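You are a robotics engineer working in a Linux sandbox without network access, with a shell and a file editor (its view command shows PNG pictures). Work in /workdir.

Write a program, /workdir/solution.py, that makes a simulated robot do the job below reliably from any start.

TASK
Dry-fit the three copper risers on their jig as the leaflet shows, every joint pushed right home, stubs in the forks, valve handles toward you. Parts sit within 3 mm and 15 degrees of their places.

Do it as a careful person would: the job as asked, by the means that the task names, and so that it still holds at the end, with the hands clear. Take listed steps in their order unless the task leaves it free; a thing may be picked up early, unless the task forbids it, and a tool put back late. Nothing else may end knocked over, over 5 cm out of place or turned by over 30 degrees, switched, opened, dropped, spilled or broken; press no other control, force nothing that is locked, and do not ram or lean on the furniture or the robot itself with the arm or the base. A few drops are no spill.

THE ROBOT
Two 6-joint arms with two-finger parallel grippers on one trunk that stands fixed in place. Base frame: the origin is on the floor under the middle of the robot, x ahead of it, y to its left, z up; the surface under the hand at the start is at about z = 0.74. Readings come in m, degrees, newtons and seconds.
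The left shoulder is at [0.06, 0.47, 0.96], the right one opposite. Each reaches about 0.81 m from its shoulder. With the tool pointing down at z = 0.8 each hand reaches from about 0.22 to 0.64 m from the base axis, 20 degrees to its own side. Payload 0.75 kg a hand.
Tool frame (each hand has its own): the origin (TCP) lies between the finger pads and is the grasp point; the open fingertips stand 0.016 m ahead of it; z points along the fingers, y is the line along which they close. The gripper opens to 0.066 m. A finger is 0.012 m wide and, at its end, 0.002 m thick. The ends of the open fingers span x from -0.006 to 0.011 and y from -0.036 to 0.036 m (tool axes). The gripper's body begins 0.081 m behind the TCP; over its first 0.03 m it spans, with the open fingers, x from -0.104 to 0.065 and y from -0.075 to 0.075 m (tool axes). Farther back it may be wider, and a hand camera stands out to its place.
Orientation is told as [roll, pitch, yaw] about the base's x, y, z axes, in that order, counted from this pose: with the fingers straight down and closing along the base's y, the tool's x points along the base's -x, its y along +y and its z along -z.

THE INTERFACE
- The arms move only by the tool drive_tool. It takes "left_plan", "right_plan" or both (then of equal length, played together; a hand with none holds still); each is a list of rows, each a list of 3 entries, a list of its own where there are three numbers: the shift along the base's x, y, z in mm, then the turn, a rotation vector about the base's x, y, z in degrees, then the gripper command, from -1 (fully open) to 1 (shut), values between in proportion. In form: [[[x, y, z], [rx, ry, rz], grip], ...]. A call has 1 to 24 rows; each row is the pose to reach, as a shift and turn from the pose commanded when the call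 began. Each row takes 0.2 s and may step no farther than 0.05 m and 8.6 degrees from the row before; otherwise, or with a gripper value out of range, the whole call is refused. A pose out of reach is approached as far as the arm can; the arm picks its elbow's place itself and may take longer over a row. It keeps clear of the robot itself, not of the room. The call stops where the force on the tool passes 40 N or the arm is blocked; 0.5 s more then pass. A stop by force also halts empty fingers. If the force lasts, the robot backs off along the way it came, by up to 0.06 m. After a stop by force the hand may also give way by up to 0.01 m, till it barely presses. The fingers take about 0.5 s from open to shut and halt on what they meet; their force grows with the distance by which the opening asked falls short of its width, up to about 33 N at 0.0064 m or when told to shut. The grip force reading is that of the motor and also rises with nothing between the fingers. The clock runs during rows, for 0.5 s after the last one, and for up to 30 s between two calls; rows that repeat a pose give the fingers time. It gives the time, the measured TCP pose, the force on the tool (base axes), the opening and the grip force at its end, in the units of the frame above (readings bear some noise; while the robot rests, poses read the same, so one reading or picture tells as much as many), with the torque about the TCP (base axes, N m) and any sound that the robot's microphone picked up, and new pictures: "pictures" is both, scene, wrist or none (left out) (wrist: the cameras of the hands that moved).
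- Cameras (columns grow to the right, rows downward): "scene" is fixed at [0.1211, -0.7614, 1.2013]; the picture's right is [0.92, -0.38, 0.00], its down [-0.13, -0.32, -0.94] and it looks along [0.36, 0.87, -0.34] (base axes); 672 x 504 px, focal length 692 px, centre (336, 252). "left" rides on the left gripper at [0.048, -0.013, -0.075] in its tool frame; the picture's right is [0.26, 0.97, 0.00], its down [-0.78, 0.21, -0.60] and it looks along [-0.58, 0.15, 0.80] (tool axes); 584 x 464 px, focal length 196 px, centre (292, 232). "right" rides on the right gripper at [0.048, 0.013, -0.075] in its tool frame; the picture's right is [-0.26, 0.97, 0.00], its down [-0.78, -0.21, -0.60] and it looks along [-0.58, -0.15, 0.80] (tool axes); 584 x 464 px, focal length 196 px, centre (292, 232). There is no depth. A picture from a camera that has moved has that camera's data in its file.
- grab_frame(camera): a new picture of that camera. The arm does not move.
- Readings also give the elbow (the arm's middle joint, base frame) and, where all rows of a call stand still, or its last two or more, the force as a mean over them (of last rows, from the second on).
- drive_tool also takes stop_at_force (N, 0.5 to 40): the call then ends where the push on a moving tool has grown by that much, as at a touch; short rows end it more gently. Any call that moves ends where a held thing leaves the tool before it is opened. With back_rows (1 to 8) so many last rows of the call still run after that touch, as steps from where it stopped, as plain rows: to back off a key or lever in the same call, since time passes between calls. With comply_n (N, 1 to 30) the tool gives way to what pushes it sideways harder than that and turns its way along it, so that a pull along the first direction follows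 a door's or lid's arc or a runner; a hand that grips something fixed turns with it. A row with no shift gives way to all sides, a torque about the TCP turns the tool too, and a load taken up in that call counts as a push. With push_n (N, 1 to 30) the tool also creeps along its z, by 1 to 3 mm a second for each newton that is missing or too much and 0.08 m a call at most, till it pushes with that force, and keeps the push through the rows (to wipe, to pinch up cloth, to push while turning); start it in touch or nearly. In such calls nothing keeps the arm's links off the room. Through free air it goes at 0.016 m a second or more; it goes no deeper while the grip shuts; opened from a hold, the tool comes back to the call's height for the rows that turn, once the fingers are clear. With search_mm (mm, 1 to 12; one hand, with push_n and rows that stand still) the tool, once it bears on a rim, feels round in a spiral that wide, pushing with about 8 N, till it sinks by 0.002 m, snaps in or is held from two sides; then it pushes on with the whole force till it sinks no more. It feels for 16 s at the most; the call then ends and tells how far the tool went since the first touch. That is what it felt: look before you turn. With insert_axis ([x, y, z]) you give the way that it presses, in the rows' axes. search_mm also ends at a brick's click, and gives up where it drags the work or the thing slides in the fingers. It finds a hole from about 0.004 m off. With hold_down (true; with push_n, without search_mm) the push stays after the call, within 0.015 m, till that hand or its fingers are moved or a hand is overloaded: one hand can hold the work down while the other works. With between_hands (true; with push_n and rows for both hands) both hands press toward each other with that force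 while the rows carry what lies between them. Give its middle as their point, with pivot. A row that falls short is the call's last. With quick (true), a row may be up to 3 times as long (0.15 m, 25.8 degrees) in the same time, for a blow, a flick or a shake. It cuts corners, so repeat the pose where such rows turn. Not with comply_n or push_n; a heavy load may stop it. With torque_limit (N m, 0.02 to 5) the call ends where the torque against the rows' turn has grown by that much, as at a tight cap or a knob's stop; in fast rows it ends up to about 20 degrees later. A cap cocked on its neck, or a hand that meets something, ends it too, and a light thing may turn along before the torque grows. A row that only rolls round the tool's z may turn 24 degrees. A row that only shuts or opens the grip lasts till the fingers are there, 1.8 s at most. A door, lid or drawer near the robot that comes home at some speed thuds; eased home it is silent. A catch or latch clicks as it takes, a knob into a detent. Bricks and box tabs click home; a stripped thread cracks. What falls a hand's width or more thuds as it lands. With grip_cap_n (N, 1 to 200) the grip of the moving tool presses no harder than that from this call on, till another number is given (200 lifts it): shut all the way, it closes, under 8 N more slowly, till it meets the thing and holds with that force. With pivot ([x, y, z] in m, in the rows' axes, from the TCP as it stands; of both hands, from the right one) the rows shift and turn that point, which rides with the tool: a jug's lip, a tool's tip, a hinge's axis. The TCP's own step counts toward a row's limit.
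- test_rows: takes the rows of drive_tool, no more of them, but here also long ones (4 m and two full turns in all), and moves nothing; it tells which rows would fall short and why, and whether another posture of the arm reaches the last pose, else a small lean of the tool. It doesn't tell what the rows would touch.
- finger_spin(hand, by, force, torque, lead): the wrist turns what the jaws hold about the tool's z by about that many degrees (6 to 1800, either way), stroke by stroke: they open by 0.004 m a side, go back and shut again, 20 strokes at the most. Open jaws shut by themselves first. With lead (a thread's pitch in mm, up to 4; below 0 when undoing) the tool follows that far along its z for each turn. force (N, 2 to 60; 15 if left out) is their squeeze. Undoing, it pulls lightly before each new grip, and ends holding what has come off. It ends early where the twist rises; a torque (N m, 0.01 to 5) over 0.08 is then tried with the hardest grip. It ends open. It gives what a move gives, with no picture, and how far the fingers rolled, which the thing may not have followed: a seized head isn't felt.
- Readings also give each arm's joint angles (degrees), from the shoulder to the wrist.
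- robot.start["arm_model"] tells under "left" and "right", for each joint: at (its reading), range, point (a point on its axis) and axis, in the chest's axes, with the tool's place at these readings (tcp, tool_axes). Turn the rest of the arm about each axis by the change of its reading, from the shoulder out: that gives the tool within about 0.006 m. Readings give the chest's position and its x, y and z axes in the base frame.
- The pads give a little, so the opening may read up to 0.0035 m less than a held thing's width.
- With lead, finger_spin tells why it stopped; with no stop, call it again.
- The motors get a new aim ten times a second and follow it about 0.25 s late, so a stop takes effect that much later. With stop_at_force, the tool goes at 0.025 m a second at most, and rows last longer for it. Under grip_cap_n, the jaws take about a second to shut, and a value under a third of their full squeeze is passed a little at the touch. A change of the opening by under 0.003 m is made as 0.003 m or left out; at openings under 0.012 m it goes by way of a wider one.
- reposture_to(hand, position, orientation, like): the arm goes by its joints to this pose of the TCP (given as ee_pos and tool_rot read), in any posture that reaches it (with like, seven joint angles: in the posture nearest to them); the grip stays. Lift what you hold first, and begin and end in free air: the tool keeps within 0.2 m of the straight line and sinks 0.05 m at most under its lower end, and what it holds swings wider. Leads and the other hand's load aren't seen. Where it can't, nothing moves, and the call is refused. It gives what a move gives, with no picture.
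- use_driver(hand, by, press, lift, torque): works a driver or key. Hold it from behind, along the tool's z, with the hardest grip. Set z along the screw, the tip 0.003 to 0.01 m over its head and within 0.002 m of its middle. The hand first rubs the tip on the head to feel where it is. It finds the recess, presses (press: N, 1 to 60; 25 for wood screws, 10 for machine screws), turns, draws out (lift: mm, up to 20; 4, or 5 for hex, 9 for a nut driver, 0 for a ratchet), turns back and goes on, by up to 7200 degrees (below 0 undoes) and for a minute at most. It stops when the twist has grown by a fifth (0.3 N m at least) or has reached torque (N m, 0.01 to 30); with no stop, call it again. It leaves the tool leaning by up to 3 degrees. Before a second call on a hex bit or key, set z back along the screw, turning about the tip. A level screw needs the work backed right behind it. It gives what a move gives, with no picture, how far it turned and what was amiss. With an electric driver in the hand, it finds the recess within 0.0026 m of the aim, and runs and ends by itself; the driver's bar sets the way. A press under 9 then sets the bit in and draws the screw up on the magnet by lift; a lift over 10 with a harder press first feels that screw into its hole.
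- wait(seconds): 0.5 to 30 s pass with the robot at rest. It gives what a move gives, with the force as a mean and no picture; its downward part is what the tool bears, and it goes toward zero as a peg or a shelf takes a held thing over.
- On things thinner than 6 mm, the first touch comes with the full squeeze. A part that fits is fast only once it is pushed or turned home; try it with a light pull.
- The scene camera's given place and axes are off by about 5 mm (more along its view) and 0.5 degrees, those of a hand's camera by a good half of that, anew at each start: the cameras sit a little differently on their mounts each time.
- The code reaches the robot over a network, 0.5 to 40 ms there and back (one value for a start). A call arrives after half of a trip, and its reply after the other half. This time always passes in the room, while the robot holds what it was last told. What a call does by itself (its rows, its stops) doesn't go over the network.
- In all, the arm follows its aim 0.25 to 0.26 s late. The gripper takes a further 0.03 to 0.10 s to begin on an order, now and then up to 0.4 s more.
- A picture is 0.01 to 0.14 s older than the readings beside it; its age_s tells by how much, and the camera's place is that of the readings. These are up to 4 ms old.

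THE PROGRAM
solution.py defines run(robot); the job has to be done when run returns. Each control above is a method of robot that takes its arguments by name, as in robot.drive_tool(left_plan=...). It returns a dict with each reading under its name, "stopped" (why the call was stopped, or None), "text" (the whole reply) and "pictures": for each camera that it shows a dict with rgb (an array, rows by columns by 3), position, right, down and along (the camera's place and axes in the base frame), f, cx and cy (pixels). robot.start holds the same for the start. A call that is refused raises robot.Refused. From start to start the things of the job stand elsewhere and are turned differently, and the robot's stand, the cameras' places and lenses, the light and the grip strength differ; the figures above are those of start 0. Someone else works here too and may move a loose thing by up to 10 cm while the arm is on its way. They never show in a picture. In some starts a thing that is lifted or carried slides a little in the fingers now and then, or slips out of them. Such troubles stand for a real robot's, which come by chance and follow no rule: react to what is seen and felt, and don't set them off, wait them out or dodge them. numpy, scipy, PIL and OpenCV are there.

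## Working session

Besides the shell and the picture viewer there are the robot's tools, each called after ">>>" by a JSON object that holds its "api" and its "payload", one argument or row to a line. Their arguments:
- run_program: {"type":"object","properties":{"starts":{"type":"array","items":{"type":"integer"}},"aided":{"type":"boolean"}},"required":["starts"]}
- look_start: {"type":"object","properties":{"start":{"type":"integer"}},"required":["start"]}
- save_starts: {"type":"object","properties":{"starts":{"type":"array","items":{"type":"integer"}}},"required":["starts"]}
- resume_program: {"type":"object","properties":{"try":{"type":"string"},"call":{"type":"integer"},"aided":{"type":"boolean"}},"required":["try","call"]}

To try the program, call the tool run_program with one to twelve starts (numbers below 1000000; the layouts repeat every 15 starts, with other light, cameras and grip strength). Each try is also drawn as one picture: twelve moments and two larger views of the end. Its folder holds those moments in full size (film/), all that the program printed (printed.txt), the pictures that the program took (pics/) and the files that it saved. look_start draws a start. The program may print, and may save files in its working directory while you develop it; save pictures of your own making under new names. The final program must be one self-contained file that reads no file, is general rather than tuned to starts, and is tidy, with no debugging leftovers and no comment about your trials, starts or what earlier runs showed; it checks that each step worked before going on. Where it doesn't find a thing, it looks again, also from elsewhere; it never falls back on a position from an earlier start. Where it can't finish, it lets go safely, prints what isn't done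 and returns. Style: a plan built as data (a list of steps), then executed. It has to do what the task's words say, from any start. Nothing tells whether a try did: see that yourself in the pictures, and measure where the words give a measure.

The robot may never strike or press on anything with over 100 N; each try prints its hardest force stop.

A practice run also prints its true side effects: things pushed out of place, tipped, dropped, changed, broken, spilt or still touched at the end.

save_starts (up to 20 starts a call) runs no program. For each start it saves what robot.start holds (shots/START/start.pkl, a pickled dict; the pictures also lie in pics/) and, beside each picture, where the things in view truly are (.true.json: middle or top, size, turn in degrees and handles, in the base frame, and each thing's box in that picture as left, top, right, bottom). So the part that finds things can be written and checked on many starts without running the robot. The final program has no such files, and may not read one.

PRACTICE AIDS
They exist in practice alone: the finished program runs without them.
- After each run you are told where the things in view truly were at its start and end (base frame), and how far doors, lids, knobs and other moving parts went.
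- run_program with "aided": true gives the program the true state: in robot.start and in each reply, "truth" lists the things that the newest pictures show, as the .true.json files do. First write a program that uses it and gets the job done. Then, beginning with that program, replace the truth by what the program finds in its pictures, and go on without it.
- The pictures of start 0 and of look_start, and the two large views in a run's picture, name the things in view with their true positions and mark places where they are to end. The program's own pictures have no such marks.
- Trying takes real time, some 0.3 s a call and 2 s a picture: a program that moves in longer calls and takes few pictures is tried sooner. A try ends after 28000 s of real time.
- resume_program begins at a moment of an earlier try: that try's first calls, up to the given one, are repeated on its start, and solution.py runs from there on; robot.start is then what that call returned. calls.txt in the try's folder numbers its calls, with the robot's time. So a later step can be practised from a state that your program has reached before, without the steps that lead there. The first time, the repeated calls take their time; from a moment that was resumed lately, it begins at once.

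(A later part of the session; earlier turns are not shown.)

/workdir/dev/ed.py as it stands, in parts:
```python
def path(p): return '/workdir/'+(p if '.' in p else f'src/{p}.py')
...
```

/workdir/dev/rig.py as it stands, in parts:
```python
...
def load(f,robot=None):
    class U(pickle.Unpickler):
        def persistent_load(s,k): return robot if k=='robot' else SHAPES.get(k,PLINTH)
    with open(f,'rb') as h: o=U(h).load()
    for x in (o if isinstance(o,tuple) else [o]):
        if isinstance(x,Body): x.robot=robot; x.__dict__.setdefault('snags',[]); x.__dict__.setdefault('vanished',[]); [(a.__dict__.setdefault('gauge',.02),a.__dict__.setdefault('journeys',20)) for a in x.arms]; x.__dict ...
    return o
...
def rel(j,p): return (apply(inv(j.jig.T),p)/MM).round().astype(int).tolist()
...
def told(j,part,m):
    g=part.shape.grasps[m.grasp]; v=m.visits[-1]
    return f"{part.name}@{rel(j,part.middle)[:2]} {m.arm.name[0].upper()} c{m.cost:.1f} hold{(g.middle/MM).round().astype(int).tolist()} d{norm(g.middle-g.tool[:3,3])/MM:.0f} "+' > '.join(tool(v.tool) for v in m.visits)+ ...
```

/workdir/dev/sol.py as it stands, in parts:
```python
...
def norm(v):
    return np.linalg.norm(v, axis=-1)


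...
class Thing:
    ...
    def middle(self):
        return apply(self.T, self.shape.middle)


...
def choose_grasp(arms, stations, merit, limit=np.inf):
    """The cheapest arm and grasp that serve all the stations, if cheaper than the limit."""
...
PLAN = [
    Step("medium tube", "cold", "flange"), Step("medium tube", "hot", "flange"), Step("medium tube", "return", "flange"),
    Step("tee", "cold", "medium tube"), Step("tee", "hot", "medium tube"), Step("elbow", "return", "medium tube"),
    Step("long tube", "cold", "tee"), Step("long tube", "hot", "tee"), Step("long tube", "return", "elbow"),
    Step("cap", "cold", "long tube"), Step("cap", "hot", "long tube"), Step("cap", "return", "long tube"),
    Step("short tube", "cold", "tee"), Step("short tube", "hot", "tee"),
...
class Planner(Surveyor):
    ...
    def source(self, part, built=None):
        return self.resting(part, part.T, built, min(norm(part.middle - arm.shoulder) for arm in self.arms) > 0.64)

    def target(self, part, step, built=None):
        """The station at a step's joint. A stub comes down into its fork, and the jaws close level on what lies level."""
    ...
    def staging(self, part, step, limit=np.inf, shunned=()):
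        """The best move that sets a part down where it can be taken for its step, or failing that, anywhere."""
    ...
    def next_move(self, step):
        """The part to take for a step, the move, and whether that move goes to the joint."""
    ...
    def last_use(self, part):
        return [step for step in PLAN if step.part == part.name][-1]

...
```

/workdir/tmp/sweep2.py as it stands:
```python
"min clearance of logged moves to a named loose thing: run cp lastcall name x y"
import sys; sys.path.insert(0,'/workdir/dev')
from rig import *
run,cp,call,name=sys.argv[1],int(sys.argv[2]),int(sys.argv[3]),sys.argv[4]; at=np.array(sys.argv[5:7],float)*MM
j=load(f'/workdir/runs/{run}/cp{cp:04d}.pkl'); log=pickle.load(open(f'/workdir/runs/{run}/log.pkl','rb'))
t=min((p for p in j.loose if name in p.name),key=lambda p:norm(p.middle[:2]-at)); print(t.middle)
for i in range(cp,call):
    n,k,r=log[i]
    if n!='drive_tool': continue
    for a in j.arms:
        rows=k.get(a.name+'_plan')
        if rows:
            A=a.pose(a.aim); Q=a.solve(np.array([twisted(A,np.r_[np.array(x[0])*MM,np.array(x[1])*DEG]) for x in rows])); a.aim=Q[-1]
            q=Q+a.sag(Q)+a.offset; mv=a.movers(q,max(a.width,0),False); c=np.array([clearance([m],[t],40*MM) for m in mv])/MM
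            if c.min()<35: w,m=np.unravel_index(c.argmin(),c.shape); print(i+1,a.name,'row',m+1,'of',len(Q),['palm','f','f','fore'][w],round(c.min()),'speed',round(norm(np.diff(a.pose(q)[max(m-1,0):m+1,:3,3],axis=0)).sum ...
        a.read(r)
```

View /workdir/tmp/m.png

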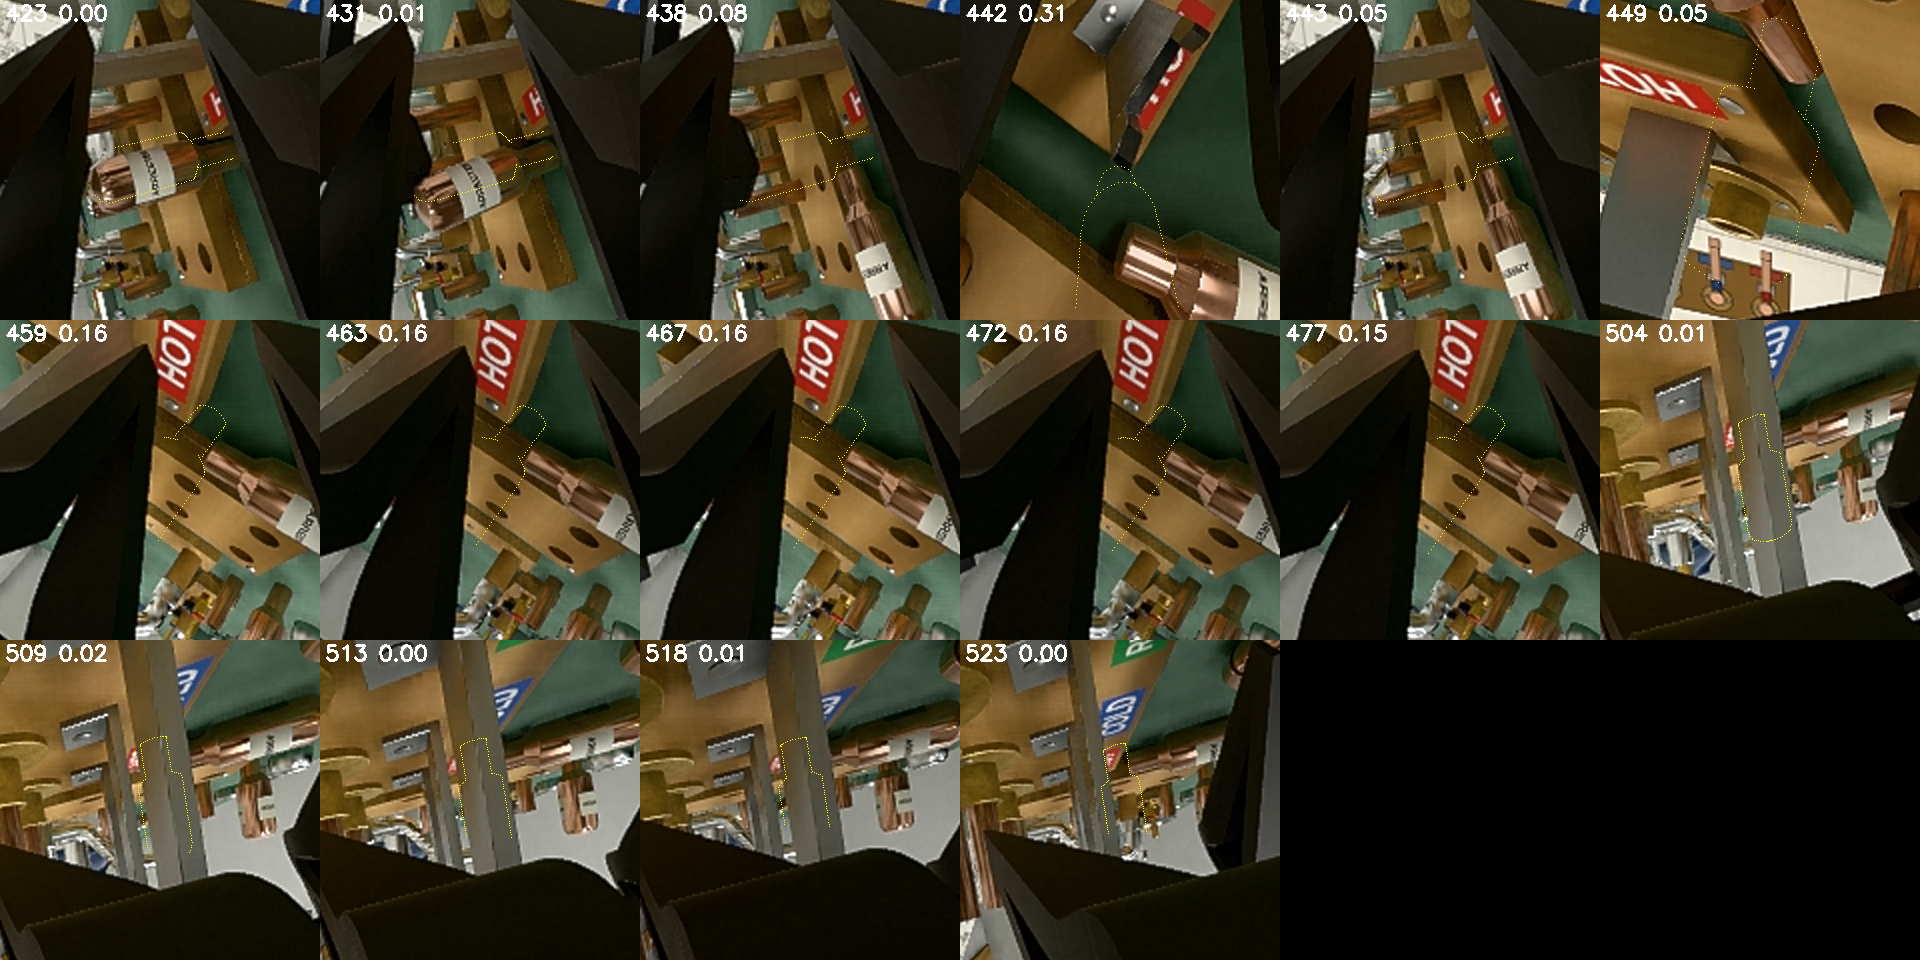

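```bash
cd /workdir && OMP_NUM_THREADS=1 python3 tmp/sweep2.py 048_start64 131 443 arrester 520 135 | cut -c1-200 | tail -32; awk -F'[][ ]' '$2>=131 && $2<=445' runs/048_start64/exp.txt | grep -E "take|watch|==|set down" | cut -c1-160; awk -F'[][ ]' '$2>=405 && $2<=445' runs/048_start64/exp.txt | cut -c1-170
```

```text
399 left row 1 of 4 palm -16 speed 0 None []
400 left row 1 of 4 palm -16 speed 0 None []
403 left row 1 of 4 palm -17 speed 0 None []
404 left row 1 of 4 palm -16 speed 0 None []
405 left row 1 of 4 palm -16 speed 0 None []
406 left row 1 of 7 palm -16 speed 0 None []
407 left row 16 of 22 palm -16 speed 1 None []
408 left row 3 of 11 palm -17 speed 7 None []
409 left row 1 of 5 palm -17 speed 0 None []
410 left row 1 of 6 palm -13 speed 0 None []
411 left row 17 of 22 palm -15 speed 1 None []
412 left row 11 of 11 palm -12 speed 3 None []
413 left row 9 of 9 palm -11 speed 3 None []
414 left row 4 of 6 palm -12 speed 3 None []
415 left row 1 of 8 palm -15 speed 0 None []
416 left row 17 of 21 palm -16 speed 2 None []
419 left row 3 of 11 palm -16 speed 7 None []
420 left row 1 of 5 palm -13 speed 0 None []
424 left row 1 of 8 palm -16 speed 0 None []
425 left row 8 of 21 palm -15 speed 1 None []
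426 left row 2 of 11 palm -16 speed 7 None []
427 left row 1 of 4 palm -14 speed 0 None []
428 left row 1 of 7 palm -16 speed 0 None []
429 left row 18 of 20 palm -14 speed 6 None []
432 left row 8 of 9 palm -13 speed 1 None []
433 left row 7 of 7 palm -12 speed 2 None []
434 left row 10 of 12 palm -13 speed 4 None []
435 left row 6 of 8 palm -14 speed 5 None []
436 left row 6 of 8 palm -14 speed 6 None []
439 left row 1 of 3 palm -10 speed 0 None []
440 left row 1 of 2 palm -10 speed 0 None []
441 left row 2 of 11 palm -13 speed 4 None []
[131 467s] == recovered, missing [] clock 325 cpu 41 mem 450
[131 491s] take medium tube@[-138, 172] L c14.5 hold[0, 0, 59] d12 az0/t40/r180 > az-60/t40/r180
[143 558s]   watch d158 axis68 own73
[181 671s]   watch d191 axis79 own79
[242 852s]   watch d159 axis67 own74
[292 1002s]   watch d146 axis60 own66
[366 1199s]   watch d168 axis70 own69
[421 1343s]   watch d153 axis60 own60
[443 1392s] == mount cold medium tube -> [] clock 969 cpu 86 mem 450
[443 1399s] take medium tube@[-89, 219] L c5.5 hold[0, 0, 52] d12 az0/t50/r-0 > az-78/t50/r-0
[405 1288s]      hover [14.5  0.6]
[406 1291s]      push to 9.7 0.5N -> 15.8 aside 2.6 [-0.5, 1.8, 9.1]
[407 1297s]      push to 9.7 2.5N -> 15.5 aside 3.7 [4.0, -2.0, 10.1]
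[409 1303s]      hover [14.2  0.4]
[410 1305s]      push to 9.7 0.5N -> 12.6 aside 3.9 [-2.6, 3.2, 2.6]
[411 1313s]      push to 9.7 2.5N -> 13.8 aside 2.4 [-1.0, 1.3, 10.6]
[414 1321s]      hover [15.3  1.2]
[415 1324s]      push to 9.7 0.5N -> 13.9 aside 1.3 [0.0, 0.9, 7.3]
[416 1331s]      push to 9.7 2.5N -> 13.4 aside 1.9 [1.2, -0.8, 8.9]
[418 1333s]   meas [ 2.6  0.1 13.4] tilt 0 0.77 0.74 bias [-0.5  0.2  0.2] slip [-6.4  0.3 -9.9] [  2. -14.  -3.] flan[-0.1 -0.2 0.0|0 -0 -0] medi(598,0,814 t0 y29)
[420 1339s]      hover [15.2  0.5]
[421 1343s]   watch d153 axis60 own60
[423 1345s]   meas [ 0.5 -0.6 15.2] tilt 0 0.66 0.79 bias [-0.6  0.3  0.3] slip [-6.3  0.4 -9.9] [  2. -14.  -3.] flan[-0.1 -0.2 0.0|0 -0 -0] medi(596,0,816 t0 y28)
[423 1345s]      hover [15.2  0.9]
[424 1348s]      push to 9.7 0.5N -> 14.0 aside 1.0 [-6.0, 4.8, 8.3]
[425 1354s]      push to 9.7 2.5N -> 13.7 aside 4.0 [3.6, -1.6, 8.7]
[427 1358s]      hover [14.2  0.2]
[428 1360s]      push to 9.7 0.5N -> 11.3 aside 0.7 [-5.7, 4.4, 4.8]
[429 1365s]      push to 9.7 2.5N -> 2.0 aside 1.7 [-1.9, 1.9, 1.8]
[431 1367s]   meas [-0.6 -0.   1.8] tilt 1 0.61 0.80 bias [-0.6  0.2  0.5] slip [-6.2  0.3 -9.7] [  2. -14.  -3.] flan[0.0 -0.2 0.1|0 -0 -0] medi(595,0,803 t1 y29)
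[432 1369s]      push to 1.0 2N -> -0.2 aside 0.3 [-3.0, 2.3, 5.6]
[433 1372s]      push to -0.5 5N -> -0.4 aside 0.3 [-0.9, 2.4, 9.5]
[436 1382s]      lay [ 0.3 -1.   1.8]
[438 1384s]   meas [-0.4 -0.2  1.5] tilt 1 0.64 0.80 bias [-0.5  0.   0.4] slip [ -6.8   0.6 -10.2] [  2. -15.  -3.] flan[-0.0 -0.1 0.2|0 -0 0] medi(595,0,803 t1 y30)
[443 1392s]   fault None 0.71 0.79 flan[0.4 -0.3 0.1|0 0 -0] medi[0.1 -0.4 -0.2|0 0 0] rel -0.3 medi(595,0,800 t0 y31)
[443 1392s] == mount cold medium tube -> [] clock 969 cpu 86 mem 450
[443 1399s] take medium tube@[-89, 219] L c5.5 hold[0, 0, 52] d12 az0/t50/r-0 > az-78/t50/r-0
```

```bash
cd /workdir && awk -F'[][ ]' '$2>=60 && $2<=300' runs/048_start64/exp.txt | cut -c1-190 | head -120
```

```text
[68 189s] search done, missing [] ['long[416, -108, 745]', 'long[671, -167, 745]', 'elbo[471, 2, 745]', 'cap[494, -82, 745]', 'cap[321, 133, 745]', 'long[467, -184, 745]', 'tee[379, 172, 745
[68 189s] == survey jig [603.49   3.   754.52] missing [] clock 163 cpu 17 mem 450
[68 216s] take long tube@[67, -170] R c12.5 hold[0, 0, 47] d12 az23/t25/r90 > az160/t0/r0 STAGE[-270, -70, -10]
[71 234s]   sight True 0.87 [ 0.3 -0.1 -0.3] [-0. -0. -0.] [ 671.4 -166.6  744.6] long(662,-170,748 t90 y22)
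[77 251s]   width 0.0146
[84 286s]   set down
[84 293s] take long tube@[-269, -69] R c6.6 hold[0, 0, 61] d12 az160/t30/r-180 > az63/t60/r0
[88 311s]   sight True 0.83 [ 0.2 -0.5  0.1] [0. 0. 0.] [334.9 -67.  745.6] long(327,-69,748 t90 y70)
[91 319s]   width 0.0144
[95 342s]   watch d141 axis62 own107
[97 345s]   meas [ 0.  -0.4 26.5] tilt 1 0.76 0.86 bias [-0.2  1.3  1. ] slip [-0.4  0.1 -0.1] [0. 1. 0.] red [-0.1 -0.5 0.3|0 -1 0] long(648,-23,850 t0 y98) red (651,-33,765 t0 y15)
[99 351s]      hover [16.8  0.8]
[101 353s]   meas [ 0.2  0.5 16.6] tilt 0 0.77 0.88 bias [-0.1  1.5  1.2] slip [-0.3  0.1  0.2] [0. 1. 0.] red [-0.0 -0.2 0.1|0 -1 -0] long(648,-23,841 t1 y98) red (651,-33,765 t0 y15)
[101 353s]      hover [16.6  0.6]
[102 357s]      push to 8.2 0.5N -> 5.6 aside 0.7 [-5.0, -3.8, 2.5]
[104 360s]   meas [-0.1 -0.2  5.6] tilt 1 0.78 0.87 bias [-0.2  1.6  1. ] slip [-0.3  0.1  0.2] [0. 0. 0.] red [-0.5 -0.1 0.3|0 -1 -0] long(648,-23,830 t1 y98) red (650,-33,765 t1 y15)
[105 366s]      push to 1.0 2N -> 0.3 aside 0.7 [-3.0, -2.5, 5.1]
[106 370s]      push to -0.5 5N -> 0.3 aside 0.8 [-3.2, -3.0, 9.2]
[107 374s]      lay [ 0.1 -0.1  0.8]
[109 376s]   meas [-0.  -0.4  0.4] tilt 1 0.76 0.85 bias [-0.2  1.9  0.9] slip [-0.1  0.1 -0.2] [1. 1. 0.] red [0.3 0.2 0.3|1 -0 1] long(648,-23,825 t1 y99) red (651,-33,765 t1 y16)
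[115 414s] RECOVER a red valve is not where it was []
[121 439s]   set down
[131 467s] search done, missing [] ['long[416, -108, 745]', 'long[344, -118, 746]', 'elbo[471, 2, 745]', 'cap[494, -82, 745]', 'cap[321, 133, 745]', 'long[467, -184, 745]', 'tee[379, 172, 74
[131 467s] == recovered, missing [] clock 325 cpu 41 mem 450
[131 491s] take medium tube@[-138, 172] L c14.5 hold[0, 0, 59] d12 az0/t40/r180 > az-60/t40/r180
[135 523s]   sight True 0.58 [ 0.6 -0.3 -0.7] [-0. -0. -0.] [466.  174.5 773.7] medi(458,172,778 t0 y90)
[138 533s]   width 0.0145
[143 558s]   watch d158 axis68 own73
[145 560s]   meas [ 1.6  3.7 29.4] tilt 4 0.70 0.72 bias [-0.3  0.3  0.3] slip [-1.1 -3.4 -3.4] [ 2. -3.  2.] flan[-0.1 0.1 0.3|-0 0 0] medi(596,-1,831 t1 y30)
[147 566s]      hover [16.6  0.8]
[149 568s]   meas [ 0.4 -3.9 17.3] tilt 3 0.70 0.72 bias [-0.5  0.4  0.3] slip [ 1.2 -1.5 -2.1] [ 1. -1.  1.] flan[-0.1 0.0 0.2|-0 0 0] medi(595,-2,818 t4 y31)
[153 581s]      hover [16.3  0.2]
[155 584s]   meas [ 0.2  0.6 16.3] tilt 1 0.71 0.77 bias [-0.5  0.9  0.3] slip [ 0.7 -2.2 -2.5] [ 2. -1.  1.] flan[-0.1 0.1 0.2|-0 -0 0] medi(595,0,817 t1 y32)
[155 584s]      hover [16.3  0.6]
[156 587s]      push to 9.7 0.5N -> 11.7 aside 0.6 [0.0, 1.8, 3.8]
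[157 594s]      push to 9.7 2.5N -> 2.5 aside 2.8 [-8.7, 7.4, 0.1]
[159 598s]   meas [0.5 7.7 3.8] tilt 4 0.69 0.77 bias [-0.5  0.4  0.5] slip [-0.5 -5.9 -5.6] [ 4. -4.  3.] flan[-0.1 -0.0 0.2|-0 0 0] medi(595,1,803 t2 y34)
[161 605s]      hover [16.7  1. ]
[163 607s]   meas [ 0.3  1.1 15.7] tilt 1 0.65 0.59 bias [-0.5  0.2  0.4] slip [-1.8 -7.  -5.7] [ 5. -5.  4.] flan[-0.1 0.1 0.2|-0 0 0] medi(594,-4,817 t6 y31)
[163 607s]      hover [15.7  1.1]
[164 611s]      push to 9.7 0.5N -> 12.3 aside 1.3 [-5.1, 4.2, 3.8]
[165 617s]      push to 9.7 2.5N -> 12.4 aside 2.4 [5.4, -3.0, 6.4]
[167 625s]      hover [14.2  0.9]
[168 628s]      push to 9.7 0.5N -> 12.3 aside 1.0 [-6.4, 4.4, 4.3]
[169 634s]      push to 9.7 2.5N -> 12.4 aside 2.9 [6.2, -4.6, 5.1]
[171 641s]      hover [14.6  0.7]
[172 644s]      push to 9.7 0.5N -> 12.1 aside 0.6 [-8.5, 4.8, 4.7]
[173 650s]      push to 9.7 2.5N -> 12.3 aside 2.1 [0.4, -0.3, 7.3]
[175 652s]   meas [ 1.4 -1.8 11.2] tilt 1 0.55 0.58 bias [-0.4  0.1  0.5] slip [-2.  -6.3 -4.4] [ 4. -4.  3.] flan[-0.0 0.0 0.2|-0 0 -0] medi(595,-4,813 t8 y30)
[177 659s]      hover [14.1  0.6]
[179 661s]   meas [-1.3 -3.4 14.6] tilt 4 0.70 0.71 bias [-0.5  0.2  0.4] slip [ 0.2 -3.9 -2.7] [ 3. -2.  2.] flan[-0.1 0.1 0.2|-0 -0 0] medi(593,-3,816 t7 y29)
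[180 664s]      hover [13.9  1.2]
[181 671s]   watch d191 axis79 own79
[183 673s]   meas [-0.2  1.3 13.7] tilt 1 0.74 0.75 bias [-0.3  0.5  0.5] slip [-1.3 -3.8 -2.8] [ 3. -3.  2.] flan[0.1 -0.1 0.2|0 -0 0] medi(595,-1,816 t3 y31)
[184 675s]      hover [15.4  1.1]
[185 678s]      push to 9.7 0.5N -> 10.8 aside 0.6 [-11.0, 7.5, 3.5]
[186 684s]      push to 9.7 2.5N -> 10.8 aside 1.1 [0.5, 0.0, 6.9]
[188 689s]      hover [14.3  0.9]
[189 692s]      push to 9.7 0.5N -> 10.8 aside 0.6 [-10.6, 7.5, 3.3]
[190 697s]      push to 9.7 2.5N -> 10.7 aside 2.9 [4.8, -2.3, 6.2]
[193 705s]      hover [16.   0.4]
[194 708s]      push to 9.7 0.5N -> 10.6 aside 0.8 [-6.8, 4.4, 3.3]
[195 713s]      push to 9.7 2.5N -> 10.9 aside 1.9 [-9.2, 6.4, 4.7]
[197 715s]   meas [-0.2 -1.8 10.9] tilt 2 0.67 0.63 bias [-0.6  0.4  0.6] slip [-1.8 -2.1 -3.1] [ 2. -4.  1.] flan[-0.0 -0.1 0.1|0 -0 0] medi(596,-3,813 t3 y31)
[200 723s]      hover [16.5  0.8]
[202 725s]   meas [-0.2  1.9 17.7] tilt 2 0.78 0.71 bias [-0.8  0.2  0.3] slip [-2.2 -3.  -4.9] [ 2. -5.  1.] flan[0.1 -0.2 0.2|0 -0 -0] medi(594,-1,819 t2 y30)
[206 738s]      hover [13.6  0.3]
[207 741s]      push to 9.7 0.5N -> 11.9 aside 1.5 [-8.9, 5.5, 2.7]
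[208 748s]      push to 9.7 2.5N -> 11.7 aside 2.5 [0.8, -0.5, 6.1]
[210 754s]      hover [14.4  0.5]
[211 757s]      push to 9.7 0.5N -> 11.9 aside 1.4 [-9.9, 5.4, 5.2]
[212 763s]      push to 9.7 2.5N -> 11.8 aside 2.0 [0.5, 0.5, 4.4]
[214 770s]      hover [16.3  1. ]
[215 773s]      push to 9.7 0.5N -> 12.2 aside 0.8 [-7.9, 4.2, 4.8]
[216 778s]      push to 9.7 2.5N -> 12.0 aside 2.2 [-2.1, 1.5, 6.0]
[218 780s]   meas [ 3.2 -0.7 14.8] tilt 0 0.71 0.49 bias [-0.7  0.4  0.4] slip [ 0.4 -3.7 -6.3] [ 3. -5.  1.] flan[-0.1 -0.1 0.2|0 -0 0] medi(596,-2,813 t4 y33)
[220 785s]      hover [14.8  1. ]
[222 787s]   meas [-1.8  0.5 12.4] tilt 2 0.67 0.64 bias [-0.7  0.4  0.4] slip [-1.6 -2.9 -4.9] [ 2. -6.  1.] flan[-0.1 -0.1 0.2|0 -0 0] medi(593,-1,813 t5 y33)
[224 792s]      hover [15.5  0.7]
[226 793s]   meas [-0.5 -0.8 15.2] tilt 2 0.75 0.76 bias [-0.6  0.5  0.2] slip [-1.9 -2.  -4.7] [ 2. -7.  0.] flan[0.1 -0.1 0.3|0 -0 0] medi(594,-2,816 t3 y30)
[227 796s]      hover [14.7  0.3]
[228 798s]      push to 9.7 0.5N -> 10.6 aside 0.8 [-3.6, 2.0, 3.5]
[229 803s]      push to 9.7 2.5N -> 3.9 aside 2.0 [-3.0, 1.8, 2.0]
[231 805s]   meas [-0.7  4.3  3.1] tilt 3 0.68 0.72 bias [-0.8  0.2  0.4] slip [-3.7 -1.6 -5.4] [ 2. -9.  0.] flan[0.2 -0.3 0.1|0 0 -0] medi(595,1,805 t2 y31)
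[232 810s]      push to 1.0 2N -> -0.4 aside 2.5 [-5.9, 2.8, 5.2]
[233 814s]      push to -0.5 5N -> -1.2 aside 2.2 [-3.3, 2.5, 7.7]
[236 827s]      lay [1.6 0.6 1.7]
[238 829s]   meas [0.7 0.6 1.8] tilt 0 0.72 0.76 bias [-0.5  0.3  0.5] slip [-3.6 -1.2 -5.5] [ 2. -9. -0.] flan[0.2 -0.2 0.0|0 0 -0] medi(596,1,803 t1 y33)
[239 834s]      push to 1.0 2N -> 1.6 aside 1.0 [3.1, -1.5, 4.8]
[240 839s]      push to -0.5 5N -> 1.3 aside 0.8 [1.5, -0.1, 10.2]
[241 843s]      lay [0.2 0.7 1.4]
[242 852s]   watch d159 axis67 own74
[244 855s]   meas [-0.9  1.5  2.2] tilt 2 0.73 0.84 bias [-0.6  0.4  0.2] slip [-4.3 -0.4 -6.8] [  1. -10.  -1.] flan[-0.0 -0.1 0.2|-0 0 -0] medi(595,1,804 t1 y33)
[245 861s]      push to 1.0 2N -> 2.1 aside 0.8 [-5.4, 3.8, 7.6]
[246 865s]      push to -0.5 5N -> 2.5 aside 0.2 [0.9, 0.0, 13.2]
[249 876s]      lay [ 0.4 -0.4  5.3]
[251 878s]   meas [-0.6  0.5  4.7] tilt 1 0.73 0.85 bias [-0.5  0.2  0.2] slip [-5.2  0.1 -7.4] [  1. -12.  -1.] flan[-0.1 -0.1 0.2|-0 0 -0] medi(595,0,806 t0 y32)
[252 884s]      push to 1.0 2N -> 5.8 aside 1.3 [-2.4, 1.6, 9.7]
[253 888s]      push to -0.5 5N -> 5.5 aside 1.3 [-2.7, 2.0, 14.3]
[256 898s]      lay [ 0.1 -0.5  8.6]
[258 901s]   meas [-0.4  0.1  8.3] tilt 1 0.72 0.79 bias [-0.6  0.2  0.3] slip [-5.7  0.4 -8. ] [  1. -13.  -1.] flan[-0.2 -0.1 0.2|-0 0 -0] medi(595,0,810 t0 y32)
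[259 906s]      push to 1.0 2N -> 9.3 aside 2.5 [-6.9, 3.6, 10.9]
[262 916s]      lay [ 0.7 -0.3 11.4]
[264 919s]   meas [-0.5  1.1 10.8] tilt 2 0.77 0.80 bias [-0.6  0.4  0.2] slip [-7.2  0.8 -9.3] [  1. -15.  -2.] flan[-0.1 -0.1 0.2|-0 0 -0] medi(595,1,813 t2 y33)
[266 924s]      hover [14.2  0.5]
[268 926s]   meas [-0.3  1.8 15.2] tilt 2 0.74 0.78 bias [-0.4  0.4  0.3] slip [ -7.1   0.3 -10.9] [  1. -15.  -2.] flan[-0.1 -0.1 0.3|0 0 -0] medi(595,1,816 t1 y31)
[270 930s]      hover [16.5  1. ]
[271 932s]      push to 9.7 0.5N -> 17.6 aside 2.5 [-4.5, 2.4, 8.0]
[272 938s]      push to 9.7 2.5N -> 17.0 aside 3.0 [-2.0, 2.8, 9.9]
[273 940s]      hover [16.3  1. ]
[274 943s]      push to 9.7 0.5N -> 17.3 aside 2.7 [-1.2, 0.0, 8.8]
[275 949s]      push to 9.7 2.5N -> 17.2 aside 1.9 [2.1, -1.6, 10.6]
[276 951s]      hover [15.5  0.1]
[277 954s]      push to 9.7 0.5N -> 17.3 aside 2.3 [1.8, -0.9, 8.8]
[278 961s]      push to 9.7 2.5N -> 15.8 aside 0.2 [-5.8, 3.4, 11.3]
[280 964s]   meas [ 1.7  0.2 15.9] tilt 1 0.73 0.78 bias [-0.7  0.2  0.1] slip [ -7.1  -0.1 -10.8] [  2. -15.  -1.] flan[-0.2 -0.0 0.3|0 -0 0] medi(596,0,817 t1 y30)
[280 964s]      hover [15.9  0.7]
[281 967s]      push to 9.7 0.5N -> 16.7 aside 2.1 [-3.9, 2.4, 8.5]
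[282 975s]      push to 9.7 2.5N -> 17.8 aside 2.2 [-2.8, 2.6, 12.3]
[283 977s]      hover [15.9  0.9]
```

```bash
cd /workdir && cat > tmp/cst.py <<'EOF'
import glob,re,sys,numpy as np
rows=[]
for f in sorted(glob.glob('/workdir/runs/04[2-9]_*/exp.txt')+glob.glob('/workdir/runs/05*/exp.txt')):
    cur=None
    for l in open(f):
        m=re.match(r'\[(\d+) \d+s\] take (.*?)@(\S+ \S+) (\w) c([\d.]+) (.*)',l)
        if m: cur=None if 'STAGE' in l else [f.split('/')[-2],int(m[1]),m[2],float(m[5]),m[4]+' '+m[6],0,0]
        elif cur and ' meas ' in l: cur[5]+=1
        elif cur and 'push to' in l: cur[6]+=1
        elif cur and ('== mount' in l or 'RECOVER' in l):
            if cur[5]: rows.append(cur+[l.split('] ',1)[1][:45].strip()])
            cur=None
print(len(rows))
for name in sorted({r[2] for r in rows}):
    R=[r for r in rows if r[2]==name]; out=[]
    for a,b in((0,4),(4,5.5),(5.5,7),(7,9),(9,12),(12,99)):
        m=[r[5] for r in R if a<=r[3]<b]
        out.append(f'{a}-{b}: n{len(m)} mean{np.mean(m):.1f} max{max(m)}' if m else '')
    print(name,*out,sep=' | ')
for r in rows:
    if r[3]>9 or r[5]>8: print(*r)
EOF
python3 tmp/cst.py | cut -c1-250
```

```text
353
arrester | 0-4: n24 mean4.8 max9 | 4-5.5: n1 mean6.0 max6 |  | 7-9: n1 mean4.0 max4 |  | 
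blue valve | 0-4: n5 mean4.4 max6 | 4-5.5: n8 mean4.1 max5 | 5.5-7: n1 mean4.0 max4 | 7-9: n1 mean4.0 max4 |  | 
cap |  | 4-5.5: n36 mean6.2 max33 | 5.5-7: n19 mean5.2 max10 | 7-9: n2 mean4.0 max4 | 9-12: n1 mean4.0 max4 | 
elbow |  |  | 5.5-7: n5 mean4.2 max5 | 7-9: n5 mean4.2 max5 | 9-12: n12 mean4.1 max5 | 12-99: n2 mean4.0 max4
long tube |  | 4-5.5: n6 mean6.3 max12 | 5.5-7: n26 mean5.3 max16 | 7-9: n17 mean5.7 max16 | 9-12: n16 mean4.7 max7 | 12-99: n4 mean6.0 max8
medium tube | 0-4: n19 mean4.4 max6 | 4-5.5: n17 mean4.1 max5 | 5.5-7: n15 mean4.0 max4 | 7-9: n8 mean4.0 max4 | 9-12: n6 mean4.3 max6 | 12-99: n6 mean17.2 max45
red valve | 0-4: n10 mean4.3 max6 | 4-5.5: n1 mean4.0 max4 | 5.5-7: n1 mean4.0 max4 | 7-9: n1 mean4.0 max4 |  | 
short tube | 0-4: n28 mean4.2 max6 | 4-5.5: n1 mean10.0 max10 | 5.5-7: n1 mean4.0 max4 |  | 9-12: n1 mean9.0 max9 | 
tee | 0-4: n3 mean4.0 max4 | 4-5.5: n35 mean4.1 max6 | 5.5-7: n5 mean5.6 max12 | 7-9: n2 mean4.0 max4 | 9-12: n1 mean4.0 max4 | 
042_start15 476 cap 5.1 R hold[0, 0, 11] d12 az90/t50/r0 > az20/t43/r-153 33 41 == mount cold cap -> [] clock 1384 cpu 186 me
042_start16 257 elbow 9.3 R hold[-22, 0, 28] d12 az131/t20/r-180 > az71/t90/r-90 4 3 == mount return elbow -> [] clock 628 cpu 97
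042_start16 414 long tube 12.3 R hold[0, 0, 89] d12 az90/t10/r-0 > az50/t15/r51 4 6 == mount return long tube -> [] clock 973 cpu
042_start21 464 cap 6.6 L hold[0, 0, 11] d8 az-39/t20/r1 > az7/t71/r-161 10 3 == mount hot cap -> ['review'] clock 1130 cpu
042_start22 296 elbow 9.7 R hold[-22, 0, 28] d12 az-52/t20/r-179 > az70/t90/r-89 4 3 == mount return elbow -> [] clock 751 cpu 116
042_start22 391 long tube 6.3 L hold[0, 0, 61] d12 az-40/t9/r-180 > az-31/t11/r148 12 8 == mount hot long tube -> [] clock 999 cpu 14
042_start22 459 long tube 11.1 R hold[0, 0, 54] d12 az-19/t30/r-180 > az0/t29/r-180 4 4 == mount return long tube -> [] clock 1070 cp
042_start22 566 cap 9.5 L hold[0, 0, 11] d12 az-151/t30/r-1 > az-27/t75/r117 4 5 == mount return cap -> ['review'] clock 1298
042_start24 106 medium tube 12.9 R hold[0, 0, 52] d12 az59/t50/r179 > az65/t50/r180 4 4 == mount cold medium tube -> [] clock 338 cpu
042_start24 356 elbow 9.4 R hold[-22, 0, 28] d12 az89/t20/r179 > az69/t90/r-90 4 3 == mount return elbow -> [] clock 849 cpu 103
042_start24 386 long tube 7.1 R hold[0, 0, 61] d12 az-96/t31/r-180 > az9/t31/r-168 16 10 == mount cold long tube -> [] clock 981 cpu 1
042_start24 515 long tube 11.1 R hold[0, 0, 75] d12 az33/t14/r-46 > az29/t12/r30 6 6 == mount return long tube -> [] clock 1182 cp
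042_start24 727 short tube 4.9 L hold[0, 0, 32] d8 az-41/t61/r-0 > az-54/t60/r0 10 12 == mount hot short tube -> [] clock 1654 cpu
042_start26 359 long tube 10.8 R hold[0, 0, 82] d12 az-91/t21/r-0 > az15/t21/r16 4 3 == mount hot long tube -> [] clock 834 cpu 99
044_start27 84 medium tube 10.1 L hold[0, 0, 59] d12 az1/t50/r180 > az-65/t50/r180 4 4 == mount cold medium tube -> [] clock 287 cpu
044_start27 254 tee 9.2 L hold[0, 0, 44] d12 az11/t20/r0 > az-89/t70/r180 4 4 == mount hot tee -> [] clock 645 cpu 88 mem 5
044_start27 305 elbow 9.4 R hold[-22, 0, 28] d12 az131/t20/r-179 > az71/t90/r-90 4 3 == mount return elbow -> [] clock 727 cpu 94
044_start27 334 long tube 10.0 R hold[0, 0, 61] d12 az91/t20/r-180 > az41/t26/r-136 4 4 == mount cold long tube -> [] clock 797 cpu 1
044_start27 418 long tube 11.3 R hold[0, 0, 75] d12 az15/t14/r-46 > az32/t11/r32 6 6 == mount return long tube -> [] clock 1002 cp
044_start29 80 medium tube 10.1 L hold[0, 0, 59] d12 az-70/t50/r-180 > az-66/t50/r180 4 3 == mount cold medium tube -> [] clock 264 cpu
044_start29 280 elbow 9.2 R hold[-22, 0, 28] d12 az171/t20/r-180 > az70/t90/r-90 4 3 == mount return elbow -> [] clock 672 cpu 90
044_start29 315 long tube 9.6 R hold[0, 0, 61] d12 az90/t20/r-180 > az41/t27/r-136 4 5 == mount cold long tube -> [] clock 758 cpu 9
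044_start29 412 long tube 12.8 R hold[0, 0, 54] d12 az61/t30/r0 > az0/t30/r-0 6 5 == mount return long tube -> ['review'] clock
044_start36 592 cap 5.0 R hold[0, 0, 11] d12 az80/t50/r-0 > az-7/t41/r171 16 15 == mount return cap -> [] clock 1455 cpu 230
044_start36 901 arrester 2.9 L hold[0, 0, 33] d8 az41/t50/r0 > az-23/t50/r0 9 13 == mount hot arrester -> ['review'] clock 202
044_start37 294 elbow 9.8 R hold[-22, 0, 28] d12 az-52/t20/r-179 > az70/t90/r-89 4 3 == mount return elbow -> [] clock 732 cpu 100
044_start37 422 long tube 11.1 R hold[0, 0, 54] d12 az-20/t30/r-180 > az0/t29/r-179 4 5 == mount return long tube -> [] clock 1006 cp
044_start39 136 medium tube 12.2 R hold[0, 0, 38] d2 az109/t60/r-0 > az-1/t60/r-0 45 0 == mount cold medium tube -> ['review'] clock
044_start39 400 medium tube 12.3 R hold[0, 0, 52] d12 az-1/t50/r180 > az65/t50/r180 7 6 == mount cold medium tube -> [] clock 1144 cp
044_start41 142 medium tube 9.2 L hold[0, 0, 59] d8 az-10/t60/r180 > az-72/t60/r-180 4 6 == mount hot medium tube -> [] clock 463 cpu
044_start41 404 long tube 9.1 R hold[0, 0, 82] d12 az-90/t10/r-0 > az30/t12/r31 4 3 == mount cold long tube -> [] clock 975 cpu 1
044_start41 437 long tube 11.7 R hold[0, 0, 61] d12 az71/t30/r-0 > az10/t31/r12 4 4 == mount hot long tube -> [] clock 1050 cpu 1
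044_start41 528 long tube 16.8 R hold[0, 0, 54] d12 az79/t22/r-28 > az-0/t20/r-0 6 7 == mount return long tube -> [] clock 1300 cp
044_start41 746 short tube 10.5 L hold[0, 0, 42] d12 az-20/t50/r0 > az-42/t50/r0 9 7 == mount hot short tube -> ['review'] clock 1
045_start45 393 long tube 5.5 L hold[0, 0, 54] d12 az-20/t20/r-180 > az-0/t20/r180 12 9 == mount hot long tube -> [] clock 981 cpu 10
045_start45 817 arrester 3.1 L hold[0, 0, 33] d8 az30/t50/r-0 > az-54/t50/r-0 9 14 == mount hot arrester -> [] clock 1809 cpu 16
045_start46 276 elbow 9.3 R hold[-22, 0, 28] d12 az131/t20/r-180 > az71/t90/r-90 4 3 == mount return elbow -> [] clock 657 cpu 75
045_start47 312 elbow 10.9 R hold[-22, 0, 28] d12 az90/t20/r-180 > az69/t90/r-90 4 3 == mount return elbow -> [] clock 770 cpu 99
045_start47 424 long tube 5.1 L hold[0, 0, 54] d12 az-101/t20/r180 > az-0/t20/r-179 12 10 == mount hot long tube -> [] clock 1084 cpu 1
045_start47 489 long tube 16.1 R hold[0, 0, 54] d12 az24/t30/r0 > az20/t32/r23 8 7 == mount return long tube -> [] clock 1181 cp
045_start50 69 medium tube 11.8 L hold[0, 0, 59] d12 az40/t51/r180 > az-65/t50/r-180 4 4 == mount cold medium tube -> [] clock 245 cpu
045_start50 307 elbow 14.0 R hold[-22, 0, 28] d12 az70/t30/r179 > az61/t90/r-90 4 3 == mount return elbow -> ['review'] clock 729
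045_start53 298 elbow 9.4 R hold[-22, 0, 28] d12 az-168/t15/r90 > az90/t75/r-90 4 3 == mount return elbow -> [] clock 720 cpu 83
045_start53 495 cap 5.4 R hold[0, 0, 11] d12 az71/t50/r0 > az21/t43/r-153 21 17 == mount hot cap -> [] clock 1269 cpu 134 mem
045_start54 97 medium tube 13.0 R hold[0, 0, 52] d12 az60/t50/r-180 > az65/t50/r180 4 5 == mount cold medium tube -> [] clock 310 cpu
045_start54 360 elbow 9.6 R hold[-22, 0, 28] d12 az-170/t20/r-180 > az69/t90/r-90 4 3 == mount return elbow -> [] clock 815 cpu 61
048_start63 317 long tube 9.3 R hold[0, 0, 61] d12 az95/t20/r-180 > az31/t23/r-148 4 6 == mount hot long tube -> [] clock 759 cpu 89
048_start63 355 long tube 5.8 R hold[0, 0, 54] d12 az-103/t0/r-0 > az173/t0/r-8 16 10 == mount return long tube -> [] clock 895 cpu
048_start64 131 medium tube 14.5 L hold[0, 0, 59] d12 az0/t40/r180 > az-60/t40/r180 39 87 == mount cold medium tube -> [] clock 969 cpu
048_start64 738 long tube 9.4 L hold[0, 0, 68] d12 az-20/t20/r-0 > az-16/t21/r-18 4 5 == mount hot long tube -> [] clock 1672 cpu 1
048_start64 777 long tube 9.7 R hold[0, 0, 89] d12 az-87/t10/r-0 > az31/t11/r31 6 5 == mount return long tube -> [] clock 1747 cp
048_start65 69 medium tube 11.8 L hold[0, 0, 59] d12 az11/t50/r-180 > az-65/t50/r-180 6 5 == mount cold medium tube -> [] clock 256 cpu
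048_start65 326 elbow 13.9 R hold[-22, 0, 28] d12 az70/t30/r179 > az61/t90/r-90 4 3 == mount return elbow -> [] clock 768 cpu 85
048_start65 581 long tube 10.3 L hold[0, 0, 75] d12 az-19/t40/r-0 > az1/t40/r-0 6 5 == mount hot long tube -> [] clock 1418 cpu 1
048_start69 97 medium tube 13.1 R hold[0, 0, 52] d12 az59/t50/r180 > az65/t50/r180 4 4 == mount cold medium tube -> [] clock 305 cpu
048_start69 360 elbow 9.1 R hold[-22, 0, 28] d12 az109/t20/r179 > az69/t90/r-90 5 3 == mount return elbow -> [] clock 849 cpu 71
048_start69 479 long tube 9.1 L hold[0, 0, 61] d12 az-100/t40/r-0 > az-8/t41/r-9 4 5 == mount hot long tube -> [] clock 1111 cpu 9
048_start69 540 long tube 8.3 R hold[0, 0, 54] d12 az18/t41/r-0 > az-1/t40/r-0 13 11 == mount return long tube -> ['review'] clock
048_start73 69 medium tube 10.3 L hold[0, 0, 59] d12 az-0/t50/r180 > az-66/t50/r180 4 4 == mount cold medium tube -> [] clock 257 cpu
048_start73 277 tee 5.6 L hold[0, 0, 44] d12 az-110/t10/r180 > az-90/t80/r-0 12 15 == mount hot tee -> [] clock 766 cpu 107 mem
048_start73 404 long tube 9.7 R hold[0, 0, 61] d12 az89/t19/r-180 > az40/t26/r-137 4 10 == mount cold long tube -> [] clock 969 cpu 1
048_start73 536 cap 4.6 R hold[0, 0, 11] d12 az130/t50/r0 > az13/t41/r-162 11 8 == mount cold cap -> [] clock 1281 cpu 155 me
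```

```bash
cd /workdir && cat > tmp/d2.py <<'EOF'
import sys; sys.path.insert(0,'/workdir/dev')
from rig import *
j=load('/workdir/runs/048_start64/cp0131.pkl'); step=PLAN[0]
print([(p.name,rel(j,p.middle)) for p in j.loose])
def show():
    t=time.time(); p,m,d=j.next_move(step); print(told(j,p,m),d,[[b.name for b in v.blockers] for v in m.visits],round(time.time()-t))
show()
for p in [p for p in j.loose if p.name==step.part]:
    m=choose_grasp(j.arms,[j.source(p),j.target(p,step)],p.shape.joining); print('direct',m and told(j,p,m),m and [[b.name for b in v.blockers] for v in m.visits])
    m=j.staging(p,step); print('staged',m and told(j,p,m),m and [[b.name for b in v.blockers] for v in m.visits])
for a in j.arms:
    m=choose_grasp([a],[j.target(p,step)],p.shape.joining); print('ideal',m and told(j,p,m),m and [[b.name for b in v.blockers] for v in m.visits])
A=min((p for p in j.loose if p.name=='arrester'),key=lambda p:norm(p.middle[:2]-(.52,.135)))
m=j.staging(A,j.last_use(A)); print('arr',m and told(j,A,m),m and [[b.name for b in v.blockers] for v in m.visits])
j.loose.remove(A); show()
EOF
OMP_NUM_THREADS=1 python3 tmp/d2.py | cut -c1-700
```

```text
[('long tube', [-188, -110, -11]), ('long tube', [-260, -120, -10]), ('elbow', [-132, 0, -10]), ('cap', [-110, -85, -10]), ('cap', [-282, 131, -11]), ('long tube', [-137, -186, -10]), ('tee', [-224, 170, -10]), ('short tube', [-162, 351, 4]), ('medium tube', [-138, 172, 20]), ('tee', [-238, -206, -10]), ('short tube', [-56, 274, 4]), ('arrester', [-187, 290, 23]), ('medium tube', [-41, 173, 20]), ('blue valve', [-183, 92, 7]), ('cap', [-179, 14, -11]), ('medium tube', [-89, 219, 20]), ('arrester', [-83, 132, 23]), ('red valve', [59, -189, 6])]
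medium tube@[-138, 172] L c14.5 hold[0, 0, 59] d12 az0/t40/r180 > az-60/t40/r180 True [[], []] 15
direct medium tube@[-138, 172] L c14.5 hold[0, 0, 59] d12 az0/t40/r180 > az-60/t40/r180 [[], []]
staged medium tube@[-138, 172] L c12.2 hold[0, 0, 31] d2 az0/t50/r-0 > az-90/t50/r-0 [[], []]
direct medium tube@[-41, 173] L c14.5 hold[0, 0, 59] d12 az30/t40/r-180 > az-60/t40/r180 [[], []]
staged medium tube@[-41, 173] L c12.2 hold[0, 0, 38] d2 az-89/t20/r0 > az-90/t20/r-1 [[], []]
direct medium tube@[-89, 219] L c14.5 hold[0, 0, 59] d12 az10/t40/r180 > az-60/t40/r180 [[], []]
staged medium tube@[-89, 219] L c12.2 hold[0, 0, 38] d2 az30/t30/r179 > az-100/t30/r180 [[], []]
ideal medium tube@[-89, 219] L c14.5 hold[0, 0, 59] d12 az-60/t40/r180 [[]]
ideal medium tube@[-89, 219] R c12.1 hold[0, 0, 52] d12 az66/t50/r-180 [[]]
arr arrester@[-83, 132] L c2.7 hold[0, 0, 42] d2 az30/t30/r-180 > az-100/t30/r180 [[], []]
medium tube@[-138, 172] L c10.6 hold[0, 0, 59] d12 az-10/t50/r180 > az-66/t50/r180 True [[], []] 13
```

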